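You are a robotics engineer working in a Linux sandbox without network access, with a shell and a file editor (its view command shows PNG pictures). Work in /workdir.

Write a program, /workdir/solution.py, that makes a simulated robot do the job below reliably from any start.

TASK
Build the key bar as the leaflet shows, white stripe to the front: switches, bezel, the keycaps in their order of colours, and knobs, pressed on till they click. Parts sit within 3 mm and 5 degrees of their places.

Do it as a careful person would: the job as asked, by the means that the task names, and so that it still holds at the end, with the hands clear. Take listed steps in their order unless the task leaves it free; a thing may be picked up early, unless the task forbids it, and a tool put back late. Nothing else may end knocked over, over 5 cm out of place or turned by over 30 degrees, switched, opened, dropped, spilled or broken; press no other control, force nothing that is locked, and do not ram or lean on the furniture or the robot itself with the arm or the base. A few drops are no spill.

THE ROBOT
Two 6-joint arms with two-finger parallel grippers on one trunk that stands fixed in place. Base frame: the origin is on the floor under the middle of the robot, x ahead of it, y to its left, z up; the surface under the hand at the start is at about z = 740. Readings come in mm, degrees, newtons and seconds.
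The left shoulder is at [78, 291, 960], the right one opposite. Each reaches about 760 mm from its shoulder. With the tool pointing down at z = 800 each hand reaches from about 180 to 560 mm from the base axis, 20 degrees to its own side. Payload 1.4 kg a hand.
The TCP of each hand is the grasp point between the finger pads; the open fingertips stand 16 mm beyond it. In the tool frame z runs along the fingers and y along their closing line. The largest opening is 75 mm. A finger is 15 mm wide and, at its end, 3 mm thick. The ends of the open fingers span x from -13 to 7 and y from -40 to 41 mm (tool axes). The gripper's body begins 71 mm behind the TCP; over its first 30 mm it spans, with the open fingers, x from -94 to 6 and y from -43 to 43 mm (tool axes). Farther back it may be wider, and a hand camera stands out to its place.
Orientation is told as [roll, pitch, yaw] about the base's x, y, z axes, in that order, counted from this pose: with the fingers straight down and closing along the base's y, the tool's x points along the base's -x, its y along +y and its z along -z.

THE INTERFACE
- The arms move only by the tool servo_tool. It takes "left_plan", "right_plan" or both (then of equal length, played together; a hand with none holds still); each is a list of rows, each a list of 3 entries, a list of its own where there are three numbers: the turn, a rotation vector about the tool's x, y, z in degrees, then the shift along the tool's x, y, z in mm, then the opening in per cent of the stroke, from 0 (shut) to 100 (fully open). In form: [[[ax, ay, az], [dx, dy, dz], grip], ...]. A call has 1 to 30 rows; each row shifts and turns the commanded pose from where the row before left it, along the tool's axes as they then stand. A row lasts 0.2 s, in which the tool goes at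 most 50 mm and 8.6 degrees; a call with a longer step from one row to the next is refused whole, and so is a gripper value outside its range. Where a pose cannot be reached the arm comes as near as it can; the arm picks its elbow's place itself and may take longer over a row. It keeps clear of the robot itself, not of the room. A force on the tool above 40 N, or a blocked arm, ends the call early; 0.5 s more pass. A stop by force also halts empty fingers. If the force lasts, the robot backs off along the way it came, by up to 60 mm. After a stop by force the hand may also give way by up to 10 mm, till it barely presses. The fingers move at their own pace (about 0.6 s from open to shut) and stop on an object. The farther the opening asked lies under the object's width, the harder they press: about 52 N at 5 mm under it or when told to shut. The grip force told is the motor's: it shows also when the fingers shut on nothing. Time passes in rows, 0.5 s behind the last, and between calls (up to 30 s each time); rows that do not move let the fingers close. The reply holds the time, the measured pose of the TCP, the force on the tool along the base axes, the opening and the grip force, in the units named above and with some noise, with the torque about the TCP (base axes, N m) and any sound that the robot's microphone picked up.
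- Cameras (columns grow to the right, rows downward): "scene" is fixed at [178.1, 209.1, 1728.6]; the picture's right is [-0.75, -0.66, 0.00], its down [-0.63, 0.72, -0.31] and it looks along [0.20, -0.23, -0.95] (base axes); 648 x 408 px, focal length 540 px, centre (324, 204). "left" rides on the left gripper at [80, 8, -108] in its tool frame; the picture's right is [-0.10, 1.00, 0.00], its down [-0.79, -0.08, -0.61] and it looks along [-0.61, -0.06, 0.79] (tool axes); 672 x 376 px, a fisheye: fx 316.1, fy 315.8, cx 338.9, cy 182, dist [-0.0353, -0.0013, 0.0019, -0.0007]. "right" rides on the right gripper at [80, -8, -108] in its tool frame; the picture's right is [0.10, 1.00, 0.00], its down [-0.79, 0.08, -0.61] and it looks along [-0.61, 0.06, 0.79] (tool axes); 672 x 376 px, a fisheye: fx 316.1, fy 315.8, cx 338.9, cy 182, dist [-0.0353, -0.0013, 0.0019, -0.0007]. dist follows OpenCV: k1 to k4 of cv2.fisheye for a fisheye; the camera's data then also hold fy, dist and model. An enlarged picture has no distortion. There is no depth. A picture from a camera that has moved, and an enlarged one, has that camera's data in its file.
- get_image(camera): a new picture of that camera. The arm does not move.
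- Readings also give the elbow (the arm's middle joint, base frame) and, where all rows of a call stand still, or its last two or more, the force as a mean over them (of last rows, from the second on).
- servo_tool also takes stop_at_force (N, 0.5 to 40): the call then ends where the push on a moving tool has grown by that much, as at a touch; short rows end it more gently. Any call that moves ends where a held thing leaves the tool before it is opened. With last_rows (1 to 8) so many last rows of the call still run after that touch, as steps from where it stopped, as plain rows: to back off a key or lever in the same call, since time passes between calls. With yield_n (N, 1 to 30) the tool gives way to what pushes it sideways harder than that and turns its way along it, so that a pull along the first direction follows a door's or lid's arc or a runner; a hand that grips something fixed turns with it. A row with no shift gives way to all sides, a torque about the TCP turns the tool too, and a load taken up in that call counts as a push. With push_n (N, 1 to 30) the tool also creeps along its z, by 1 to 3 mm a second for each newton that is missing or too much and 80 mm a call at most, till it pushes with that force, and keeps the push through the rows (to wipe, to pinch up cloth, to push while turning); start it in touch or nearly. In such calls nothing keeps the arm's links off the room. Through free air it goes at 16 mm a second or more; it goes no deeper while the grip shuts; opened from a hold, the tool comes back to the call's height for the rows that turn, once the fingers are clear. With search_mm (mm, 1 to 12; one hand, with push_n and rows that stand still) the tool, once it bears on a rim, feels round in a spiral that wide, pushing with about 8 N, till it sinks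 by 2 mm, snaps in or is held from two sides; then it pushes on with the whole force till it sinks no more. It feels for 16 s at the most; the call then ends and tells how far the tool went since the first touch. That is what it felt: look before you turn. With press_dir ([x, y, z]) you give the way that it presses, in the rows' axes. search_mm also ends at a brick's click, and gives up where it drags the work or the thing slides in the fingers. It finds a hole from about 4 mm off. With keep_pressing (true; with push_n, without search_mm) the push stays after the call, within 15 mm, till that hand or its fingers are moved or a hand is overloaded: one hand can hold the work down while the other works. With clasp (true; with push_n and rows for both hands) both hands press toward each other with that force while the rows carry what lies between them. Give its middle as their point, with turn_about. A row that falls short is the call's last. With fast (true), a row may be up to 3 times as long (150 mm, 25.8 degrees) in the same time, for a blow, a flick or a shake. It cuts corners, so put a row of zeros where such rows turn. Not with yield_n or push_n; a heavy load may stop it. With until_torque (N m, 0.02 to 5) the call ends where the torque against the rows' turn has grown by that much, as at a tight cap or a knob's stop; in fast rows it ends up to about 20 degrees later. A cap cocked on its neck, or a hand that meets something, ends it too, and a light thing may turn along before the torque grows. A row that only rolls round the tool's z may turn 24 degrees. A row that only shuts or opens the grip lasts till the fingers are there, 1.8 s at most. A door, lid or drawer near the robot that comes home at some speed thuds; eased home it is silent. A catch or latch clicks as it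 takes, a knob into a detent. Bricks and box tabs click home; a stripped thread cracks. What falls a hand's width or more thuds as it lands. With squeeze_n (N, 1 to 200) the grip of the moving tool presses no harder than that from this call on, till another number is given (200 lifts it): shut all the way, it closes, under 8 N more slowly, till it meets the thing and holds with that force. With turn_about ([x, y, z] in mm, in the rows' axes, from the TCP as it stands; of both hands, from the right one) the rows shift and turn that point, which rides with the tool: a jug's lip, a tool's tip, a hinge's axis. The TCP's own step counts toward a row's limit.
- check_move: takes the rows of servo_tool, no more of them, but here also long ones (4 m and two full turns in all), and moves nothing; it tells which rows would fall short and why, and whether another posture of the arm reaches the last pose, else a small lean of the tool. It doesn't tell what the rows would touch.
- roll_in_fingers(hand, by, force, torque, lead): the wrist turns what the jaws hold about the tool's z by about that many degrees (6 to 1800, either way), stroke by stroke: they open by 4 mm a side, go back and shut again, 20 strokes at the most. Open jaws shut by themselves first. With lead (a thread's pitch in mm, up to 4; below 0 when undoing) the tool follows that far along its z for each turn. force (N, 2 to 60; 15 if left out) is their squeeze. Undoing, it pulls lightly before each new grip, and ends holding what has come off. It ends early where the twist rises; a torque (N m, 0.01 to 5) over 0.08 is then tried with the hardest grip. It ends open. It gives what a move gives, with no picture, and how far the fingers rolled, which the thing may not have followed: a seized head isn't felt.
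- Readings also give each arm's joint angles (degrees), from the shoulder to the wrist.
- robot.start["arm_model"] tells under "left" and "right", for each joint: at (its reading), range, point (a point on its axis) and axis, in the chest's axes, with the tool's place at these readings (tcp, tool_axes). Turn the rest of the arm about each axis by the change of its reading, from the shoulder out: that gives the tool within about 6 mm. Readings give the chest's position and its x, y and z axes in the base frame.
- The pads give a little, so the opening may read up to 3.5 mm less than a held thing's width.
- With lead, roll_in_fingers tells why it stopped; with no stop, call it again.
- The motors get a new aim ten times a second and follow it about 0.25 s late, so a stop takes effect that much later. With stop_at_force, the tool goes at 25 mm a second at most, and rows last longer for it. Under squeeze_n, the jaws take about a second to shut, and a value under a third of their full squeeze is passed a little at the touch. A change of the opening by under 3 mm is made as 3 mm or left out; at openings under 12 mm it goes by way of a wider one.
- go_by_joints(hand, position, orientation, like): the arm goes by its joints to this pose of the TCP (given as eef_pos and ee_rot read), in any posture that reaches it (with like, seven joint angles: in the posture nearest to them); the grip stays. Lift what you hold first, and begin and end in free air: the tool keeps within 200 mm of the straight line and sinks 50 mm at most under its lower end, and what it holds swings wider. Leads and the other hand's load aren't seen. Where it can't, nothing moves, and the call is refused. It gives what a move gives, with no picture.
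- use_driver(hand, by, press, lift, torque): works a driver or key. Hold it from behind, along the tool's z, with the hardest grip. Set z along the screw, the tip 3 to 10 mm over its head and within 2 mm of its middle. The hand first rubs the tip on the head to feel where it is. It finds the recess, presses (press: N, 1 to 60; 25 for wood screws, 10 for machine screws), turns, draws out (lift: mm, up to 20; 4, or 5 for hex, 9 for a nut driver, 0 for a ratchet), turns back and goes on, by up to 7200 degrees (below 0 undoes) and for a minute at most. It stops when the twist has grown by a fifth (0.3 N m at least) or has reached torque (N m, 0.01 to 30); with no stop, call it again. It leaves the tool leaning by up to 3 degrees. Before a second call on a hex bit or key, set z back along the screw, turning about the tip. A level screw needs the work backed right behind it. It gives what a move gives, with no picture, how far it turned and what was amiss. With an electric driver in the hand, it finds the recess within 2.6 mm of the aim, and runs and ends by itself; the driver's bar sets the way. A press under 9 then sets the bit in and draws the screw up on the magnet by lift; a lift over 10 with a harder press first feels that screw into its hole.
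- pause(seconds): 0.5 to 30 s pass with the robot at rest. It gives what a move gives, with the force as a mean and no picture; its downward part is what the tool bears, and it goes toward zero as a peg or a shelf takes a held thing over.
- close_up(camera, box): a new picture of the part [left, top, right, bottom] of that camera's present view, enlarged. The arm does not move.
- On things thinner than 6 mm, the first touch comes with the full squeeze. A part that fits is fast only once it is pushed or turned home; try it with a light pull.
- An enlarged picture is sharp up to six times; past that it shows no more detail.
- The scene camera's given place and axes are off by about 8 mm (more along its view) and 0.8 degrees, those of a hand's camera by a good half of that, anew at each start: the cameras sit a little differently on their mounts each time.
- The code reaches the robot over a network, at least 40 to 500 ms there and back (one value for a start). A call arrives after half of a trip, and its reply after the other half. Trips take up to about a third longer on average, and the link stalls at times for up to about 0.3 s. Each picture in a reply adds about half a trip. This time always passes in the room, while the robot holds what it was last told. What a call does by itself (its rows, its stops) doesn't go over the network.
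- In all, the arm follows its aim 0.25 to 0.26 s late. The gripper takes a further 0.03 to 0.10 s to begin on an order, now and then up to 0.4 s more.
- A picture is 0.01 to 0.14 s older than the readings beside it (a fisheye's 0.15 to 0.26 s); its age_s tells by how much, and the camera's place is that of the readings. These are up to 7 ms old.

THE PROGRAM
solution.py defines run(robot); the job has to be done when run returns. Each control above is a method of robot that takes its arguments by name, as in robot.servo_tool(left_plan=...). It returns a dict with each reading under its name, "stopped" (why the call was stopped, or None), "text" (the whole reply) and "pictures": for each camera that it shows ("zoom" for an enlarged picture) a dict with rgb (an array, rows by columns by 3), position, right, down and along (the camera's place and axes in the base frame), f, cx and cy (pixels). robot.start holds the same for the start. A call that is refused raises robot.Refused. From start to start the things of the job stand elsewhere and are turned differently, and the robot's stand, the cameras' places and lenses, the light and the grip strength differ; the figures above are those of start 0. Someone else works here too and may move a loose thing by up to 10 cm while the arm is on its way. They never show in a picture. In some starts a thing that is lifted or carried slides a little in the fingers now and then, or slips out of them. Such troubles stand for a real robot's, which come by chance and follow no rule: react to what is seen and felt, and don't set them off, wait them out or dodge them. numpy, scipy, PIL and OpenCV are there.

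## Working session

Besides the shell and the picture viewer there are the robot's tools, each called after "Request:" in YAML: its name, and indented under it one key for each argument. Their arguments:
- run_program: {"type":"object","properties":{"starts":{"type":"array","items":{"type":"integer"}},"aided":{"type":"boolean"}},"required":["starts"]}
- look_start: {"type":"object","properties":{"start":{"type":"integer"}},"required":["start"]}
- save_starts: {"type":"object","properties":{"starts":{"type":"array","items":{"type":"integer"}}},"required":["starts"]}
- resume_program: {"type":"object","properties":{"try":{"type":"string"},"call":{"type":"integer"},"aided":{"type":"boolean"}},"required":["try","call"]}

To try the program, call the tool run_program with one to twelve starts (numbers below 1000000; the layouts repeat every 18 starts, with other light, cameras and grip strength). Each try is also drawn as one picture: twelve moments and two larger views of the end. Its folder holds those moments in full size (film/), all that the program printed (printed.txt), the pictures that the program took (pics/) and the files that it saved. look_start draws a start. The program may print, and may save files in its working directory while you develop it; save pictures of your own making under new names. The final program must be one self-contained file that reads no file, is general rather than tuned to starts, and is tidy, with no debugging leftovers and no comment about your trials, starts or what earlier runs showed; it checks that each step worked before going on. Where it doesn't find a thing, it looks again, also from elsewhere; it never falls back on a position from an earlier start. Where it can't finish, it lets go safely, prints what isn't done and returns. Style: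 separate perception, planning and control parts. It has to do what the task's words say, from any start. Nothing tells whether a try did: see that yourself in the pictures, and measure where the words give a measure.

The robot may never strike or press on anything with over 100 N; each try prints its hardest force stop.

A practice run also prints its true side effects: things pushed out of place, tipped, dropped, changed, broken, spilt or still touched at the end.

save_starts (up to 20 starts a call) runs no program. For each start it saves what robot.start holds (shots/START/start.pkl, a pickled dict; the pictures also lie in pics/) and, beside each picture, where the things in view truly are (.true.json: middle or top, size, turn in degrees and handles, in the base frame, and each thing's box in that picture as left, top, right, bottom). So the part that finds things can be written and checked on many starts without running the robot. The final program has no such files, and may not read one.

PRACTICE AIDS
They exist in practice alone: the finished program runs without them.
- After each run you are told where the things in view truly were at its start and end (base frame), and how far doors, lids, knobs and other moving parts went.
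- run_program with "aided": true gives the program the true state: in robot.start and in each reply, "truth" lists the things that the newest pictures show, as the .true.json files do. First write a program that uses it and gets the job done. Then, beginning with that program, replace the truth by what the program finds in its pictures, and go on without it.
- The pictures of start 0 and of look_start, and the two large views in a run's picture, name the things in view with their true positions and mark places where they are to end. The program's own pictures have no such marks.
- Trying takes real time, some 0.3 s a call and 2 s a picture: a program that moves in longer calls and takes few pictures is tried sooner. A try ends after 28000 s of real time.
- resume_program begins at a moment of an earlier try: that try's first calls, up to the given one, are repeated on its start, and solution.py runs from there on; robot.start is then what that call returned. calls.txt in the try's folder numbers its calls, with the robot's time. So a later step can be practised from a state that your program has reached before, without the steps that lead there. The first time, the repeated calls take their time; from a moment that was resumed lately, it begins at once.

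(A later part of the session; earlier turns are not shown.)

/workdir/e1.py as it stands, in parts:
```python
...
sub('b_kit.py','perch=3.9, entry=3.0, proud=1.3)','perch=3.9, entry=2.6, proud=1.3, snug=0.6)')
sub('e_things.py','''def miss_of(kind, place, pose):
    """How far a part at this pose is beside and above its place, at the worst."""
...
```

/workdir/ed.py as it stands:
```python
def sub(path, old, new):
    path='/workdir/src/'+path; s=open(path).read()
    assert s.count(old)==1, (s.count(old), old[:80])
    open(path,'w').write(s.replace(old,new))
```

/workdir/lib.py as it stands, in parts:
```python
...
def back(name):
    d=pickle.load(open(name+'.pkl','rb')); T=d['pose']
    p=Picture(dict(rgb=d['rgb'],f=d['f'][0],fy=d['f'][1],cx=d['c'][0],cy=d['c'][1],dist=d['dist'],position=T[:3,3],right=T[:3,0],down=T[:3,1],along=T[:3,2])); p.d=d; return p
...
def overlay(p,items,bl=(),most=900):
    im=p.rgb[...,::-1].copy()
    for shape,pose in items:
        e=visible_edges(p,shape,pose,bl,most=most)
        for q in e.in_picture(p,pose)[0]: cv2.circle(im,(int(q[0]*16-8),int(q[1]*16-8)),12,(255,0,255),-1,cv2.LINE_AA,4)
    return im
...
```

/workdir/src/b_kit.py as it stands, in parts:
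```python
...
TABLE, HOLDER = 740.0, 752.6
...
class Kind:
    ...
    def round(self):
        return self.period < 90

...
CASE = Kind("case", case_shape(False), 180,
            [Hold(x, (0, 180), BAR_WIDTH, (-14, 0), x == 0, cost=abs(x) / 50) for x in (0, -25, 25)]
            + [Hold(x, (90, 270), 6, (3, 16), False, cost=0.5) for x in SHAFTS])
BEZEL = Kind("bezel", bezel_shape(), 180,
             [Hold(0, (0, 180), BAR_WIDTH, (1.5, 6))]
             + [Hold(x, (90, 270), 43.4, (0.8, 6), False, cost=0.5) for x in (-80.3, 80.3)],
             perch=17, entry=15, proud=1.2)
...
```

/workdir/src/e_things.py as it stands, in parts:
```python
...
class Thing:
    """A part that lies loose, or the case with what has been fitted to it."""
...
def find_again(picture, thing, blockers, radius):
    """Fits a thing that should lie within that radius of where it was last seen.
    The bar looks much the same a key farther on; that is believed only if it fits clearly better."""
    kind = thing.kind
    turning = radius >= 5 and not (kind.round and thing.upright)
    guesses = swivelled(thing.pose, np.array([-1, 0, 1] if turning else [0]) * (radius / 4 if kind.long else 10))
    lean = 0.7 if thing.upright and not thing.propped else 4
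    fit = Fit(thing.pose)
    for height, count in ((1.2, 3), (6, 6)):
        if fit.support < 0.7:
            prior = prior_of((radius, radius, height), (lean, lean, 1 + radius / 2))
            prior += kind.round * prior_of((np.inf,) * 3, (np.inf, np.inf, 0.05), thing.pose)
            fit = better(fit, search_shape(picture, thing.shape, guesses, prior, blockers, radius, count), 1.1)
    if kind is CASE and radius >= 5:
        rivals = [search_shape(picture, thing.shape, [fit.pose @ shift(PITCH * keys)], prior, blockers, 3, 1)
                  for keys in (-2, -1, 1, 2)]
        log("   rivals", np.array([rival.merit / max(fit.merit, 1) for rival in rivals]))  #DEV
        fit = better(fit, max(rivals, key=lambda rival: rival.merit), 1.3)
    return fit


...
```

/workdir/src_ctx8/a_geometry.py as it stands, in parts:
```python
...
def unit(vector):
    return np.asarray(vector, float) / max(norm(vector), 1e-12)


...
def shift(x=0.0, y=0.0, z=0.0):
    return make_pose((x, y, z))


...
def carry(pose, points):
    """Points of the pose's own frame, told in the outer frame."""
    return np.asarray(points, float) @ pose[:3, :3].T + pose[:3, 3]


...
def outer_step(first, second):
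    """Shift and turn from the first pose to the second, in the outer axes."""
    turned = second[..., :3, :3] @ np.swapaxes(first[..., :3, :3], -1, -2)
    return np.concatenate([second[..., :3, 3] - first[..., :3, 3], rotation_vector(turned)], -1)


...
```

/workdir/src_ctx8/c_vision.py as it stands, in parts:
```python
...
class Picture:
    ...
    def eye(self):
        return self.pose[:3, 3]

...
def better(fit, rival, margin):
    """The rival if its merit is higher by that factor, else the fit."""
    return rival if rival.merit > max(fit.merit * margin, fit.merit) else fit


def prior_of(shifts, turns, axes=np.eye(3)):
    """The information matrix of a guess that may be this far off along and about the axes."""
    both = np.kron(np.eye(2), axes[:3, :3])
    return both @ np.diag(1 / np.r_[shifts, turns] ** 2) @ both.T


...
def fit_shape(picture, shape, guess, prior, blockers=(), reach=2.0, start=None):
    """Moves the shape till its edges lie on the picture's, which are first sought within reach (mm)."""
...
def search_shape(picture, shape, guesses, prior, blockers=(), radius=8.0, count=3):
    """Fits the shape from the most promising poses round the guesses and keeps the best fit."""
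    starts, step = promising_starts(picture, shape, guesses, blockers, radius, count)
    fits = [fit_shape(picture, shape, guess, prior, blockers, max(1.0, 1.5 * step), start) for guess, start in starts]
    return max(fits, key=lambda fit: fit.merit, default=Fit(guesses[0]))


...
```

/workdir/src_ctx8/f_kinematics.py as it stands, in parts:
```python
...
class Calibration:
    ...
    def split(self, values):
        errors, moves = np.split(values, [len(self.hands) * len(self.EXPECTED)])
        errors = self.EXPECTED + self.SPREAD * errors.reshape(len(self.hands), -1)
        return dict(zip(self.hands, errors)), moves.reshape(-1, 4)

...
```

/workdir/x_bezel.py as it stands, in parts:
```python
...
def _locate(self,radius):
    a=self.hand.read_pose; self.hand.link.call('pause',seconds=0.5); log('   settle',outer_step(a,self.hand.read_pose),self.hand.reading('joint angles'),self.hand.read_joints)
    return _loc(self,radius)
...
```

```bash
cd /workdir && cat > t39.py <<'EOF'
exec(open('lib.py').read())
LOG_TO_STDOUT=False; SHOTS=False
def log(*a): pass
class S: pass
def blockers_of(p):
    bl=[]
    for solids,pose in p.d['blockers']:
        s=S(); s.solids=solids; bl.append((s,pose))
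    return bl
for f in sorted(glob.glob('runs/03[6-8]_*/*_locate.pkl')+glob.glob('runs/04*/*_locate.pkl')):
    p=back(f[:-4])
    if p.d['kind']!='bezel' or p.eye[2]<775: continue
    g=p.d['guess']; bl=blockers_of(p)
    th=Thing(BEZEL,BEZEL.shape,g,HOLDER); t=time.time()
    fit=find_again(p,th,bl,14)
    print(f[5:-11],'was',outer_step(g,p.d['poses'][0])[[0,1,2,5]],'now',outer_step(g,fit.pose)[[0,1,2,5]],round(fit.support,2),round(fit.merit),round(time.time()-t,1))
EOF
python3 t39.py > /tmp/a.txt
cat > e4.py <<'EOF'
from ed import sub
sub('e_things.py','''    for height, count in ((1.2, 3), (6, 6)):
        if fit.support < 0.7:
''','''    for lifts, height, count in (([0], 1.2, 3), ((-4, 0, 4), 6, 9)):
        if fit.support < 0.7:
            lifted = [shift(z=lift) @ guess for guess in guesses for lift in lifts]
''')
sub('e_things.py','''            fit = better(fit, search_shape(picture, thing.shape, guesses, prior, blockers, radius, count), 1.1)
    if kind is CASE''','''            fit = better(fit, search_shape(picture, thing.shape, lifted, prior, blockers, radius, count), 1.1)
    if kind is CASE''')
EOF
python3 e4.py; python3 t39.py > /tmp/b.txt; paste -d'\n' /tmp/a.txt /tmp/b.txt | sed 's/  */ /g' | awk 'NR%2==1{print} NR%2==0{sub(/.*now/,"          NEW"); print}'
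```

```text
036_start11/191 was [-1.03 -0.35 0.18 -0.39] now [-1.07 -0.34 0.2 -0.43] 0.7 330 0.4
          NEW [-1.07 -0.34 0.2 -0.43] 0.7 330 0.5
037_start12/315 was [-20.81 -5.7 3.9 -0.36] now [-21.07 -9.04 3.84 -0.38] 0.48 179 0.3
          NEW [-27.96 -1.79 4.67 -2.02] 0.44 144 0.5
037_start12/353 was [-1.85 3.58 2.24 -4.02] now [-1.85 3.58 2.24 -4.02] 0.67 329 0.2
          NEW [-1.85 3.58 2.24 -4.02] 0.67 329 0.4
037_start16/218 was [-0.13 -1.19 0.2 -0.24] now [ 0.2 -1.19 0.27 0.36] 0.68 317 0.3
          NEW [ 0.2 -1.19 0.27 0.36] 0.68 317 0.4
038_start12/193 was [-3.01 10.07 3.14 -3.42] now [-3.01 10.07 3.14 -3.42] 0.67 323 0.3
          NEW [-3.01 10.07 3.14 -3.42] 0.67 323 0.5
038_start12/194 was [-11.43 -7.22 2.18 3.93] now [-11.43 -7.22 2.18 3.93] 0.59 248 0.3
          NEW [-10.78 3.1 2.2 3.87] 0.56 246 0.4
038_start12/195 was [ -6.58 -10.12 2.81 -0.35] now [ -6.58 -10.12 2.81 -0.35] 0.7 339 0.3
          NEW [ -6.58 -10.12 2.81 -0.35] 0.7 339 0.4
038_start12/287 was [-1.51 -0.22 -0.17 2.46] now [-2.02 0.86 -0.12 2.11] 0.72 340 0.1
          NEW [-2.02 0.86 -0.12 2.11] 0.72 340 0.1
038_start9/296 was [11.4 -0.32 -0.18 -8.63] now [11.4 -0.32 -0.18 -8.63] 0.36 102 0.2
          NEW [-3.31 -4.25 4.56 3.66] 0.73 354 0.4
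038_start9/396 was [ 4.45 -3.21 2.4 6.24] now [ 4.45 -3.21 2.4 6.24] 0.69 361 0.3
          NEW [ 4.45 -3.21 2.4 6.24] 0.69 361 0.4
040_start27/098 was [ 9.6 -3.66 0.68 -0.57] now [ 9.6 -3.66 0.68 -0.57] 0.61 317 0.2
          NEW [ 9.6 -3.66 0.68 -0.57] 0.61 317 0.4
040_start9/113 was [ 9.87 -4.02 -0. -0.36] now [ 9.87 -4.02 -0. -0.36] 0.62 307 0.2
          NEW [ 9.87 -4.02 -0. -0.36] 0.62 307 0.5
040_start9/171 was [10.02 -4.97 0.07 0.07] now [10.02 -4.97 0.07 0.07] 0.64 323 0.2
          NEW [10.02 -4.97 0.07 0.07] 0.64 323 0.5
```

```bash
cd /workdir && cat > t40.py <<'EOF'
exec(open('t39.py').read().split('for f in sorted')[0])
ims=[]
for f in ('runs/040_start9/171_locate','runs/040_start27/098_locate'):
    p=back(f); g=p.d['guess']; bl=blockers_of(p); T=p.d['poses'][0]
    ray=unit(carry(T,(-80,0,0))-p.eye)
    fits=[]
    for d in range(-24,9,4):
        s=shift(*ray*d)@T
        fit=fit_shape(p,BEZEL.shape,s,prior_of((14,14,6),(0.7,0.7,8)),bl,1.0)
        print(d,outer_step(g,fit.pose),round(fit.support,2),round(fit.merit)); fits.append(fit)
    for q in (T,max(fits,key=lambda f:f.merit).pose):
        ims.append(cv2.resize(overlay(p,[(BEZEL.shape,q)],bl,400)[100:280,0:450],None,fx=3,fy=3,interpolation=cv2.INTER_CUBIC)[::-1,::-1])
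cv2.imwrite('view/b.png',np.vstack(ims[:2]))
EOF
python3 t40.py
```

```text
-24 [-15.63   0.48   8.26   0.23   0.34   2.55] 0.29 40
-20 [ 5.4  -7.93  1.4  -0.48  0.11  0.21] 0.55 228
-16 [ 8.42 -2.8   0.6  -0.53 -0.07  0.07] 0.59 280
-12 [ 8.35 -2.88  0.62 -0.52 -0.07  0.11] 0.58 277
-8 [10.43 -4.96 -0.04 -0.63 -0.28 -0.17] 0.64 323
-4 [10.92 -4.99 -0.19 -0.63 -0.32 -0.15] 0.64 326
0 [10.99 -4.99 -0.21 -0.64 -0.33 -0.18] 0.64 325
4 [11.95 -5.02 -0.49 -0.65 -0.42 -0.17] 0.64 326
8 [14.02 -5.09 -1.1  -0.66 -0.6  -0.12] 0.63 327
-24 [-19.79   3.23  10.32  -0.03   0.25   0.19] 0.4 118
-20 [-6.36 -1.43  5.63  0.37  1.2   1.51] 0.38 111
-16 [ 6.18 -6.82  1.63 -0.27  0.17 -0.51] 0.6 289
-12 [ 7.02 -2.53  1.49 -0.24  0.11 -0.39] 0.57 281
-8 [ 4.51 -3.44  2.22 -0.29  0.34 -0.67] 0.61 302
-4 [ 6.29 -3.52  1.69 -0.3   0.18 -0.63] 0.62 313
0 [ 8.9  -3.63  0.89 -0.32 -0.07 -0.62] 0.61 315
4 [10.69 -3.71  0.35 -0.35 -0.23 -0.65] 0.62 323
8 [13.7  -3.83 -0.55 -0.4  -0.51 -0.69] 0.62 333
```

View /workdir/view/b.png

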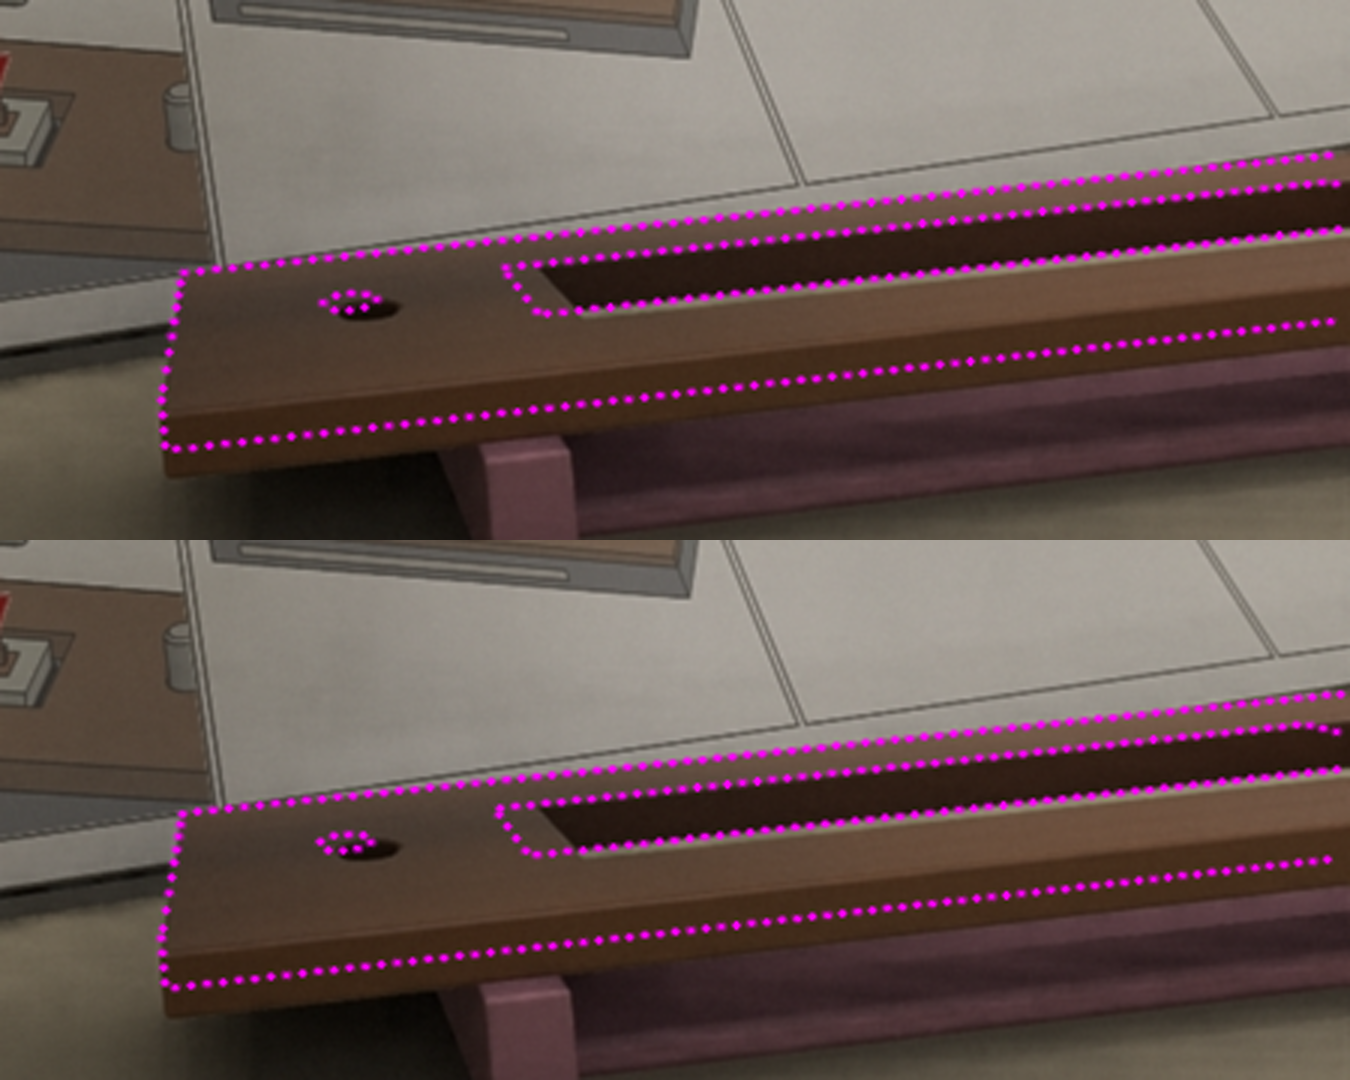

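```bash
cd /workdir && ls && wc -l src/* && cat build.py
```

```text
__pycache__
build.py
cmp.py
dev.py
devhooks.py
e1.py
e2.py
e3.py
e4.py
ed.py
expA.py
exp_pick.py
fit0.py
kin.py
lg.sh
lib.py
lib_ctx3.py
models0.py
mont.py
only_survey.py
p1.py
p2.py
p3.py
pics
plan_test.py
runs
shots
solution.py
src
src_ctx3
src_ctx5
src_ctx6
src_ctx8
st.py
st0.pkl
st1.pkl
st2.pkl
st3.pkl
st4.pkl
st5.pkl
st6.pkl
start0
state.pkl
sysid.pkl
t1.py
t10.py
t11.py
t12.py
t13.py
t14.py
t15.py
t16.py
t17.py
t18.py
t19.py
t2.py
t20.py
t21.py
t22.py
t23.py
t24.py
t25.py
t26.py
t27.py
t28.py
t29.py
t3.py
t30.py
t31.py
t32.py
t33.py
t34.py
t35.py
t36.py
t37.py
t38.py
t39.py
t4.py
t40.py
t5.py
t6.py
t7.py
t8.py
t9.py
view
x_bezel.py
   144 src/a_geometry.py
   230 src/b_kit.py
   236 src/c_vision.py
   149 src/d_topview.py
   378 src/e_things.py
   178 src/f_kinematics.py
   315 src/g_planner.py
   213 src/h_hand.py
   516 src/i_job.py
  2359 total
import sys,glob
text='\n\n'.join(open(f).read().strip('\n')+'\n' for f in sorted(glob.glob('/workdir/src/*.py')))
if 'final' in sys.argv: text=''.join(l for l in text.splitlines(True) if not l.rstrip().endswith('#DEV'))
else:
    text+='\n\n'+open('/workdir/devhooks.py').read()
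    for a in sys.argv[1:]: text+='\n'+open(a).read()
open('/workdir/solution.py','w').write(text); compile(text,'solution.py','exec'); print(len(text.splitlines()),'lines')
```

```bash
cd /workdir && cat src/i_job.py
```

```text
# ======================================================================================
# Control: looking over the table
# ======================================================================================

class Crew:
    """Both hands; one works while the other keeps out of the way."""

    # Stations: distance from the arm's base, swing inward, height, tilt outward, roll.
    PARK = (240, -15, 960, 0, 0)
    ROUNDS = ([(260, 15, 1000, 0, 0), (300, 38, 1000, 0, 30), (400, 32, 920, 10, -30),
               (380, 26, 1000, 10, 0), (460, 14, 1000, 20, 0), (300, 2, 1000, 0, 30)],
              [(380, 50, 1000, 10, 30), (460, 22, 1000, 20, 30), (520, 2, 930, 28, 0),
               (380, -4, 1000, 10, 30), (220, -10, 1000, 0, 30)])

    def __init__(self, link):
        self.hands = [Hand(link, side) for side in ("left", "right")]
        self.afield, self.aligned, self.calibrated, self.surveys = set(self.hands), set(), False, 0
        self.random = np.random.default_rng(0)

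    def park(self, but=None):
        for hand in self.hands:
            if hand in self.afield and hand is not but:
                hand.travel(hand.arm.station(*self.PARK))
                self.afield.remove(hand)

    def take(self, hand):
        self.park(but=hand)
        self.afield.add(hand)
        return hand

    def align_cameras(self):
        for hand in self.hands:
            for station in [None] + self.ROUNDS[0]:
                if station and hand not in self.aligned:
                    self.take(hand).opening = hand.STROKE
                    hand.travel(hand.arm.station(*station))
                if hand not in self.aligned and hand.align_camera():
                    self.aligned.add(hand)

    def worth_a_look(self, hand, patch, wanted, views):
        """Whether the patch could be a wanted thing that has not been sighted often enough."""
        kind = patch.kinds[0]
        sighted = [sighting for view in views if view.hand is hand or self.calibrated for sighting in view.sightings
                   if sighting.thing.kind in patch.kinds and sighting.fit.support > 0.7
                   and norm(sighting.thing.middle[:2] - patch.pose[:2, 3]) < 20]
        if kind is CASE:
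            return len(sighted) < (3 if self.calibrated else 5) or sum(abs(found.stripe) for found in sighted) < 1.8
        return len(sighted) < (2 if self.calibrated or kind is SWITCH else 3) and bool(set(patch.kinds) & set(wanted))

    def observe(self, hand, fitted, views, thorough):
        """Takes a whole view, and recognises its patches in enlarged ones."""
        view = View(hand, hand.read_joints, hand.look(), gripper_shape(hand.width))
        shot("view", view.picture, (), (), True, tool=hand.pose, width=hand.width)  #DEV
        wanted, zooms = [CASE] + [seat.kind for seat in SEATS if seat not in fitted], []
        for patch in TopView(view.picture, hand.blockers).candidates(BEZEL not in wanted, thorough):
            if not self.worth_a_look(hand, patch, wanted, views):
                continue
            outline, long = carry(patch.pose, rectangle(*patch.size + 20, 0)), patch.kinds[0].long
            zoom = next((zoom for zoom in zooms if zoom.contains(zoom.project(outline)).all()), None)
            if zoom is None:
                zoom = hand.look(patch.pose[:3, 3], patch.size[0] + 60 if long else 130)
                zooms += [] if long else [zoom]
            found = recognise(zoom, patch, bar_shape(fitted), hand.blockers, self.calibrated)
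            if found:
                thing, fit = found
                stripe = stripe_evidence(zoom, fit.pose, hand.blockers) if thing.kind is CASE else 0.0
                view.sightings.append(Sighting(thing, fit, inverse(hand.pose) @ fit.pose, stripe, view.picture))
        return view

    def read_stripe(self, bar, evidence):
        """Looks at the case from the side till it is clear where its stripe is, and turns its pose to agree."""
        for hand, station in side_views(self.hands, bar.pose)[self.surveys:50:12]:
            if abs(evidence) < 0.7:
                self.take(hand).opening = 0
                hand.travel(station)
                picture = hand.look(bar.middle, 260)
                fit = find_again(picture, bar, hand.blockers, 14)
                shot("side", picture, [(bar.shape, fit.pose)], hand.blockers)  #DEV
                evidence += convincing(fit, CASE) * stripe_evidence(picture, fit.pose, hand.blockers)
        if abs(evidence) < 0.7:
            raise Setback("the case's stripe was not seen")
        bar.pose = bar.pose @ turn(z=180 * (evidence < 0))

    def survey(self, fitted):
        """Looks from station after station till the case and all loose parts are found.
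        Each later survey looks from somewhat elsewhere."""
        self.align_cameras()
        self.surveys += 1
        views, wanted = [], [seat.kind for seat in SEATS if seat not in fitted]
        for stations in self.ROUNDS:
            for hand in sorted(self.hands, key=lambda hand: hand not in self.afield):
                self.take(hand).opening = 0
                for station in stations:
                    elsewhere = self.random.uniform(-1, 0.5, 5) * (30, 8, 20, 0, 15) * (self.surveys > 1)
                    hand.travel(hand.arm.station(*station + elsewhere))
                    views.append(self.observe(hand, fitted, views, stations is self.ROUNDS[-1]))
            if not self.calibrated:
                Calibration(self.hands, views).apply()
                self.calibrated = True
            scene = Scene(views, fitted)
            log_scene(scene); save_scene(scene, self.hands)  #DEV
            found = [thing.kind for thing in scene.loose]
            if scene.bar and all(found.count(kind) >= wanted.count(kind) for kind in wanted):
                break
        if scene.bar is None:
            raise Setback("the case was not found")
        if scene.stripe < 0.7:
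            self.read_stripe(scene.bar, scene.stripe)
        return scene


# ======================================================================================
# Control: handling one thing
# ======================================================================================

def locate(hand, scene, thing, point, radius, others=()):
    """Measures a thing that should lie within that radius of where it was last seen, and gives the picture.
    If it is not found, the arm comes to rest and looks again, a little wider."""
    near = [other for other in scene.things if other is not thing and norm(other.middle - point) < 160]
    for _ in range(2):
        picture = hand.look(point, 230 if thing.kind.long else 56 + 2 * radius)
        blockers = hand.blockers + list(others) + [(other.shape, other.pose) for other in near]
        fit = find_again(picture, thing, blockers, radius)
        log("   located", thing.kind.name, outer_step(thing.pose, fit.pose), round(fit.support, 2), round(fit.length))  #DEV
        shot("locate", picture, [(thing.shape, fit.pose)], blockers, fit.support < 0.7, guess=thing.pose, kind=thing.kind.name)  #DEV
        if convincing(fit, thing.kind):
            thing.pose = fit.pose
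            return picture
        hand.link.call("pause", seconds=0.5)
        radius += 6
    raise Setback(f"the {thing.kind.name} is not where it was")


class Handling:
    """One thing in one hand, from taking it to letting it go; `held` is its pose in the tool's frame."""

    SQUEEZE = 46
    PUSHES = (8, 14, 20, 26, 31, 35)
    LANDINGS = 12

    def __init__(self, scene, thing, grip):
        self.scene, self.thing, self.grip = scene, thing, grip
        self.hand, self.kind = grip.hand, thing.kind
        self.held = self.expected = None
        self.farther, self.snaps = 0.0, grip.hand.link.snaps

    @property
    def snapped(self):
        return self.hand.link.snaps > self.snaps

    @property
    def holding(self):
        return self.held is not None and self.hand.width > 1.5 and not self.snapped

    @property
    def pose(self):
        return self.hand.pose @ self.held

    @property
    def ray(self):
        """The line of sight to the held thing, in the tool's frame."""
        return unit(self.held[:3, 3] - self.hand.mount[:3, 3])

    @property
    def overhang(self):
        """How far the fingertips reach below the held thing."""
        lowest = carry(self.hand.pose, gripper_points(self.hand.width))[:, 2].min()
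        return max(carry(self.pose, self.thing.shape.corners)[:, 2].min() - lowest, 0.0)

    def locate(self, radius):
        """Measures the loose thing round the place of the grip."""
        thing = self.thing
        return locate(self.hand, self.scene, thing, thing.middle + thing.frame[:3, 0] * self.grip.hold.x, radius)

    def reach(self):
        """Brings the open fingers round the thing, guided by sight."""
        hand, thing, grip = self.hand, self.thing, self.grip
        hand.opening, planned = grip.opening, thing.frame @ grip.pose
        hand.travel(shift(z=max(32, 0.9 * grip.tilt)) @ planned)
        eye = self.locate(14).eye
        if abs(outer_step(planned, thing.frame @ grip.pose)[5]) > 15 or hand.arm.room(thing.frame @ grip.pose) < -8:
            thing.pose = thing.resting_pose(eye)
            raise Replan(f"the {self.kind.name} cannot be taken as planned")
        beside, above = 2.3 if grip.final else 3.5, max(1.5, 0.45 * np.ptp(grip.hold.heights))
        for slack in np.linspace(1, 2, 8):
            hand.lower(thing.frame @ grip.pose, False)
            self.locate(3)
            miss = outer_step(thing.frame @ grip.pose, hand.pose)
            log("   pick miss", miss)  #DEV
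            if norm(miss[:2]) < beside * slack and -slack < miss[2] < min(1.5 * slack, above):
                return
        raise Setback(f"the fingers did not come round the {self.kind.name}")

    def lift(self):
        """Shuts the fingers, which squares the thing up between them, and lifts it."""
        hand, thing = self.hand, self.thing
        hand.set_opening(0, squeeze_n=self.SQUEEZE)
        if abs(hand.width + 1.1 - self.grip.hold.width) > 2.3:
            raise Replan(f"the fingers shut at {hand.width:.1f} mm, not on the {self.kind.name}")
        x, _, z, _, lean, _ = own_step(hand.pose, thing.frame @ self.grip.pose)
        thing.shape = thing.shape if self.kind is CASE else self.kind.shape
        self.expected = make_pose((x, 0, z), (0, lean, 0)) @ inverse(thing.frame @ self.grip.pose) @ thing.pose
        if not thing.upright:
            self.expected = squared(thing.shape, self.expected)
        self.held, hand.cargo = self.expected, carry(self.expected, thing.shape.corners)
        hand.load = 3.3 if self.kind is CASE else 0.0
        hand.hoist(32)
        self.check_hold()

    def check_hold(self, others=()):
        """Measures how the thing sits in the fingers, and gives the picture."""
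        hand = self.hand
        if hand.width < self.grip.hold.width - 4:
            raise Setback(f"the {self.kind.name} has slipped from the fingers")
        picture = hand.look(carry(hand.pose, (0, 0, 16)), 240 if self.kind.long else 70)
        fit, slid = find_in_hand(picture, self.thing.shape, hand.pose, self.expected, hand.blockers + list(others))
        log("   held", own_step(self.expected, inverse(hand.pose) @ fit.pose), round(fit.support, 2), round(fit.length), "SLID" * slid)  #DEV
        shot("held", picture, [(self.thing.shape, fit.pose)], hand.blockers, fit.support < 0.6 or slid, tool=hand.pose, held=self.expected, kind=self.kind.name)  #DEV
        if fit.support < 0.3:
            raise Setback(f"the {self.kind.name} does not sit in the fingers as it should")
        self.held = inverse(hand.pose) @ fit.pose
        if slid:
            self.expected, self.farther = self.held, 0.0
        self.held = shift(*self.ray * self.farther) @ self.held
        return picture

    def let_go(self):
        hand = self.hand
        self.held, hand.cargo, hand.load = None, hand.cargo[:0], 0.0
        hand.set_opening(hand.opening or hand.width + 10)
        hand.rise(36)

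    def land(self, goal):
        try:
            self.hand.lower(goal @ inverse(self.held), True, self.held[:3, 3])
        except Bump:
            self.hand.play([self.hand.joints])

    def set_down(self, goal):
        """Sets the thing down on the table and checks that it lies there."""
        hand, thing = self.hand, self.thing
        hand.travel(shift(z=30) @ goal @ inverse(self.held))
        self.check_hold()
        goal = shift(z=self.overhang) @ goal
        for allowed in (4, 4, 5, 6, 8, 10):
            self.land(goal)
            self.check_hold()
            miss = outer_step(goal, self.pose)
            log("   set down", miss, hand.push)  #DEV
            if norm(miss[:2]) < allowed and miss[2] < 0.6 * allowed + 1.6:
                break
        else:
            self.scene.avoid(carry(goal, thing.shape.corners))
            raise Setback(f"the {self.kind.name} did not come down on the table")
        if hand.push < 3:
            hand.press([3 + hand.load], self.held[:3, 3])
        log("   touch down", outer_step(goal, self.pose), hand.push)  #DEV
        thing.pose, thing.support = self.pose, TABLE
        if tilt_of(goal) < 30:
            thing.pose = shift(*thing.middle[:2], TABLE) @ turn(z=heading(thing.frame)) @ lying(thing.shape)
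        self.let_go()
        eye = self.locate(14).eye
        thing.pose = thing.resting_pose(eye)

    def sight(self, place):
        """Measures the held part and the bar in one picture, and gives the miss."""
        bar = self.scene.bar
        picture = self.check_hold([(bar.shape, bar.pose)])
        fit = follow_bar(picture, bar.shape, bar.pose, self.hand.blockers + [(self.thing.shape, self.pose)])
        if fit.support > 0.5:
            bar.pose = fit.pose
        log("   bar", round(fit.support, 2), round(fit.length), "SIGHT", outer_step(place, inverse(bar.pose) @ self.pose), "F", self.hand.push)  #DEV
        shot("sight", picture, [(self.thing.shape, self.pose), (bar.shape, fit.pose)], self.hand.blockers)  #DEV
        return miss_of(self.kind, place, inverse(bar.pose) @ self.pose)

    def feel_distance(self, place, height):
        """A picture hardly tells how far away a small part is; a part that rests at its perch does."""
        gap = height - self.kind.perch
        if not self.kind.long and -1 < gap < 2.5:
            step = np.clip(self.farther - 0.7 * gap / (self.hand.pose[:3, :3] @ self.ray)[2], -3, 4) - self.farther
            self.held, self.farther = shift(*self.ray * step) @ self.held, self.farther + step
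            log("   farther", round(self.farther, 2))  #DEV
        return miss_of(self.kind, place, inverse(self.scene.bar.pose) @ self.pose)

    def is_in(self, miss, doubt):
        return miss.aside < 2.2 and miss.across < self.kind.snug + doubt and miss.height < self.kind.entry

    def try_at(self, place, aim, doubt):
        """Lands the part that far beside its place and presses it if it is in; tells whether it may be let go.
        One that rests on the lead-in is first helped down by a light push."""
        hand, kind = self.hand, self.kind
        self.land(self.scene.bar.pose @ shift(*aim, kind.entry - 2) @ place)
        if not self.snapped:
            miss = self.sight(place)
            if miss.aside < 1.8 and miss.height < kind.perch - 0.2 and not self.is_in(miss, doubt):
                hand.press(self.PUSHES[:1], self.held[:3, 3])
                miss = miss if self.snapped else self.sight(place)
        if not self.snapped:
            miss = self.feel_distance(place, miss.height)
            if not self.is_in(miss, doubt):
                return False
            hand.press(self.PUSHES[:1] if kind is BEZEL else self.PUSHES, self.held[:3, 3], miss.height - kind.proud)
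        if self.snapped:
            return True
        miss = self.sight(place)
        return miss.height < kind.proud + 1.2 if kind is BEZEL else self.is_in(miss, 0.0)

    def fit_on(self, place):
        """Lands the part on its place in the bar's frame till it is in, and lets it go."""
        hand, bar, seeker = self.hand, self.scene.bar, Seeker()
        hand.travel(bar.pose @ shift(0, -58 * self.kind.long, 42) @ place @ inverse(self.held))
        locate(hand, self.scene, bar, carry(bar.pose, place[:3, 3]), 10, [(self.thing.shape, self.pose)])
        self.sight(place)
        for landing in range(self.LANDINGS):
            if self.overhang > self.kind.entry - 0.6:
                raise Replan(f"the {self.kind.name} has slid too far up between the fingers")
            if self.try_at(place, seeker.aim, 0.08 * landing):
                return self.let_go()
            seeker.missed_at(outer_step(place, inverse(bar.pose) @ self.pose)[:2])
            log("   aim", seeker.aim)  #DEV
        raise Setback(f"the {self.kind.name} did not go on")


# ======================================================================================
# Control: the job
# ======================================================================================

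class Job:
    """Fills the seats in the leaflet's order; after a setback it looks over the table again.

    `tried` holds, for each seat that a part was brought to, how many snaps had been heard till then.
    """

    SETBACKS_PER_STEP = 8

    def __init__(self, robot):
        self.link = Link(robot)
        self.crew = Crew(self.link)
        self.scene = self.planner = self.handling = None
        self.fitted, self.tried, self.failed_grips, self.in_doubt = [], {}, [], True

    @property
    def remaining(self):
        return [seat for seat in SEATS if seat not in self.fitted]

    def take(self, thing, grip):
        self.crew.take(grip.hand)
        log("TAKE", thing.kind.name, P(thing.pose), grip.hand.side, "x", grip.hold.x, "tilt", grip.tilt, "joints", grip.hand.arm.joints_for(thing.frame @ grip.pose))  #DEV
        self.handling = Handling(self.scene, thing, grip)
        self.failed_grips.append(thing.frame @ grip.pose)
        self.handling.reach()
        self.handling.lift()
        self.failed_grips.pop()
        return self.handling

    def make_room(self, thing):
        """Sets aside a neighbour that keeps the fingers from the thing."""
        other = self.planner.hindrance(thing)
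        if other:
            move = self.planner.move_aside(other, self.scene.bar.pose)
            self.take(other, move.grip).set_down(move.goal)
            raise Replan(f"the {other.kind.name} had to make way for the {thing.kind.name}")

    def fetch(self, thing, place):
        """Takes the thing in a grip that can put it in the place, if need be after setting it down elsewhere."""
        for enough in (Planner.REGRIP, 20, 20, 20, 20, np.inf):
            self.make_room(thing)
            move = self.planner.move_for(thing, place, enough)
            log("PLAN", round(move.cost, 1), "last" if move.last else "stage", P(move.goal))  #DEV
            handling = self.take(thing, move.grip)
            if move.last:
                return handling, move.goal
            handling.set_down(move.goal)
        raise Setback(f"the {thing.kind.name} could not be taken in the right way")

    def arrange_case(self):
        """Lays the case with its stripe to the front where the hands can work on it."""
        bar, spot = self.scene.bar, self.planner.work_spot(self.remaining)
        if spot is None:
            return
        for thing, blocked in self.planner.in_the_way(spot[None]).items():
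            if blocked[0]:
                move = self.planner.move_aside(thing, spot)
                self.take(thing, move.grip).set_down(move.goal)
        handling, goal = self.fetch(bar, spot)
        handling.set_down(goal)
        if not faces_front(bar.pose) or norm(bar.pose[:2, 3] - spot[:2, 3]) > 12:
            raise Setback("the case does not lie as it should")

    def inspect(self, hand, seat):
        """How high over the seat its part lies; None if it is not there."""
        bar = self.scene.bar
        middle = carry(bar.pose @ seat.pose, seat.kind.shape.middle)
        picture = hand.look(middle, 240 if seat.kind.long else 80)
        rest = bar_shape([other for other in self.fitted if other is not seat])
        return height_on_seat(picture, seat, rest, bar.pose, hand.blockers)

    def is_home(self, seat, height):
        """The bezel has to lie flat; any other part has to be there and to have snapped."""
        return height is not None and (height < 3.5 if seat.kind is BEZEL else self.link.snaps > self.tried[seat])

    def hover_over(self, seat):
        """Brings a hand with shut fingers over the seat; gives it, and its pose on top of the part."""
        bar = self.scene.bar
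        place = seat.pose @ shift(68 * (seat.kind is BEZEL))
        hand, stance = self.planner.stance_over(bar.pose @ place, seat.kind.shape.corners[:, 2].max())
        self.crew.take(hand).opening = 0
        hand.travel(shift(z=36) @ bar.pose @ place @ stance)
        locate(hand, self.scene, bar, carry(bar.pose, place[:3, 3]), 10)
        return hand, bar.pose @ place @ stance

    def push_home(self, seat):
        """Presses on a part that lies on the seat with shut fingers; tells whether it is home.
        One that will not go home counts as loose again."""
        hand, tool = self.hover_over(seat)
        height = self.inspect(hand, seat)
        if height is not None and not self.is_home(seat, height):
            with suppress(Bump):
                hand.lower(shift(z=height) @ tool, True)
            if self.link.snaps == self.tried[seat]:
                hand.press(Handling.PUSHES)
            hand.rise(36)
            height = self.inspect(hand, seat)
        if height is not None:
            self.scene.note_seat(seat, None if self.is_home(seat, height) else height)
        return self.is_home(seat, height)

    def install(self, seat):
        """Puts a part on the seat; tells whether it is home."""
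        bar = self.scene.bar
        thing = self.planner.handiest(seat.kind, bar.pose @ seat.pose)
        handling, goal = self.fetch(thing, bar.pose @ seat.pose)
        self.tried[seat] = self.link.snaps
        handling.fit_on(inverse(bar.pose) @ goal)
        self.scene.loose.remove(thing)
        return self.is_home(seat, self.inspect(handling.hand, seat))

    def fill(self, seat):
        log("SEAT", SEATS.index(seat), seat.kind.name, self.link.readings["time_s"])  #DEV
        if not (seat in self.tried and self.push_home(seat) or self.install(seat) or self.push_home(seat)):
            raise Setback(f"the {seat.kind.name} is not on its seat")
        self.fitted.append(seat)
        self.failed_grips.clear()
        self.scene.bar.shape = bar_shape(self.fitted)

    def check_bar(self):
        """Looks at the finished bar once more; a part that is not on its seat is to be fitted again."""
        for seat in SEATS[len(SOCKETS) + 1:]:
            if self.inspect(self.hover_over(seat)[0], seat) is None:
                self.fitted.remove(seat)
                raise Setback(f"the {seat.kind.name} is not on its seat")
        if not faces_front(self.scene.bar.pose):
            raise Setback("the bar has turned")

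    def free_hands(self):
        """Sets down what is held, on a free spot or else right below, and lifts the hand clear."""
        handling, self.handling = self.handling, None
        if handling is None:
            return
        hand, thing = handling.hand, handling.thing
        for _ in range(3):
            with suppress(Setback):
                if handling.holding:
                    hand.rise(30)
                    thing.pose = handling.pose
                    grip = replace(handling.grip, pose=inverse(thing.frame) @ shift(z=handling.overhang + 1) @ hand.pose)
                    handling.set_down(self.planner.move_aside(thing, self.scene.bar.pose, [grip]).goal)
        with suppress(Bump):
            if handling.holding:
                hand.rise(TABLE - 3 - carry(hand.pose, hand.cargo)[:, 2].min(), 5, stop_at_force=8)
        handling.let_go()

    def look_over_table(self):
        """If the case is not found as it was last known, the part last tried may be on it after all."""
        try:
            return self.crew.survey(self.fitted)
        except Setback:
            if len(self.tried) == len(self.fitted):
                raise
            return self.crew.survey(list(self.tried))

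    def work(self):
        if self.in_doubt:
            self.scene = self.look_over_table()
            self.planner = Planner(self.crew.hands, self.scene, self.failed_grips)
        self.arrange_case()
        for seat in self.remaining:
            self.fill(seat)
        self.check_bar()

    def carry_out(self):
        """Works till the bar is built or one step has failed too often; tells whether it is built."""
        setbacks = [0] * (len(SEATS) + 1)
        while max(setbacks) < self.SETBACKS_PER_STEP:
            try:
                self.work()
                return True
            except Exception as trouble:
                print(f"Setback: {trouble}.")
                log("SETBACK", trouble); log_trouble(trouble)  #DEV
                setbacks[len(self.fitted)] += 1
                self.in_doubt = not isinstance(trouble, Replan) or setbacks[len(self.fitted)] % 3 == 0
            with suppress(Exception):
                self.free_hands()
        return False


def run(robot):
    job = Job(robot)
    built = job.carry_out()
    with suppress(Setback):
        job.crew.park()
    if built:
        print("The key bar is built.")
    else:
        print("Not done:", ", ".join(seat.kind.name for seat in job.remaining) or "the last check of the bar")
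```

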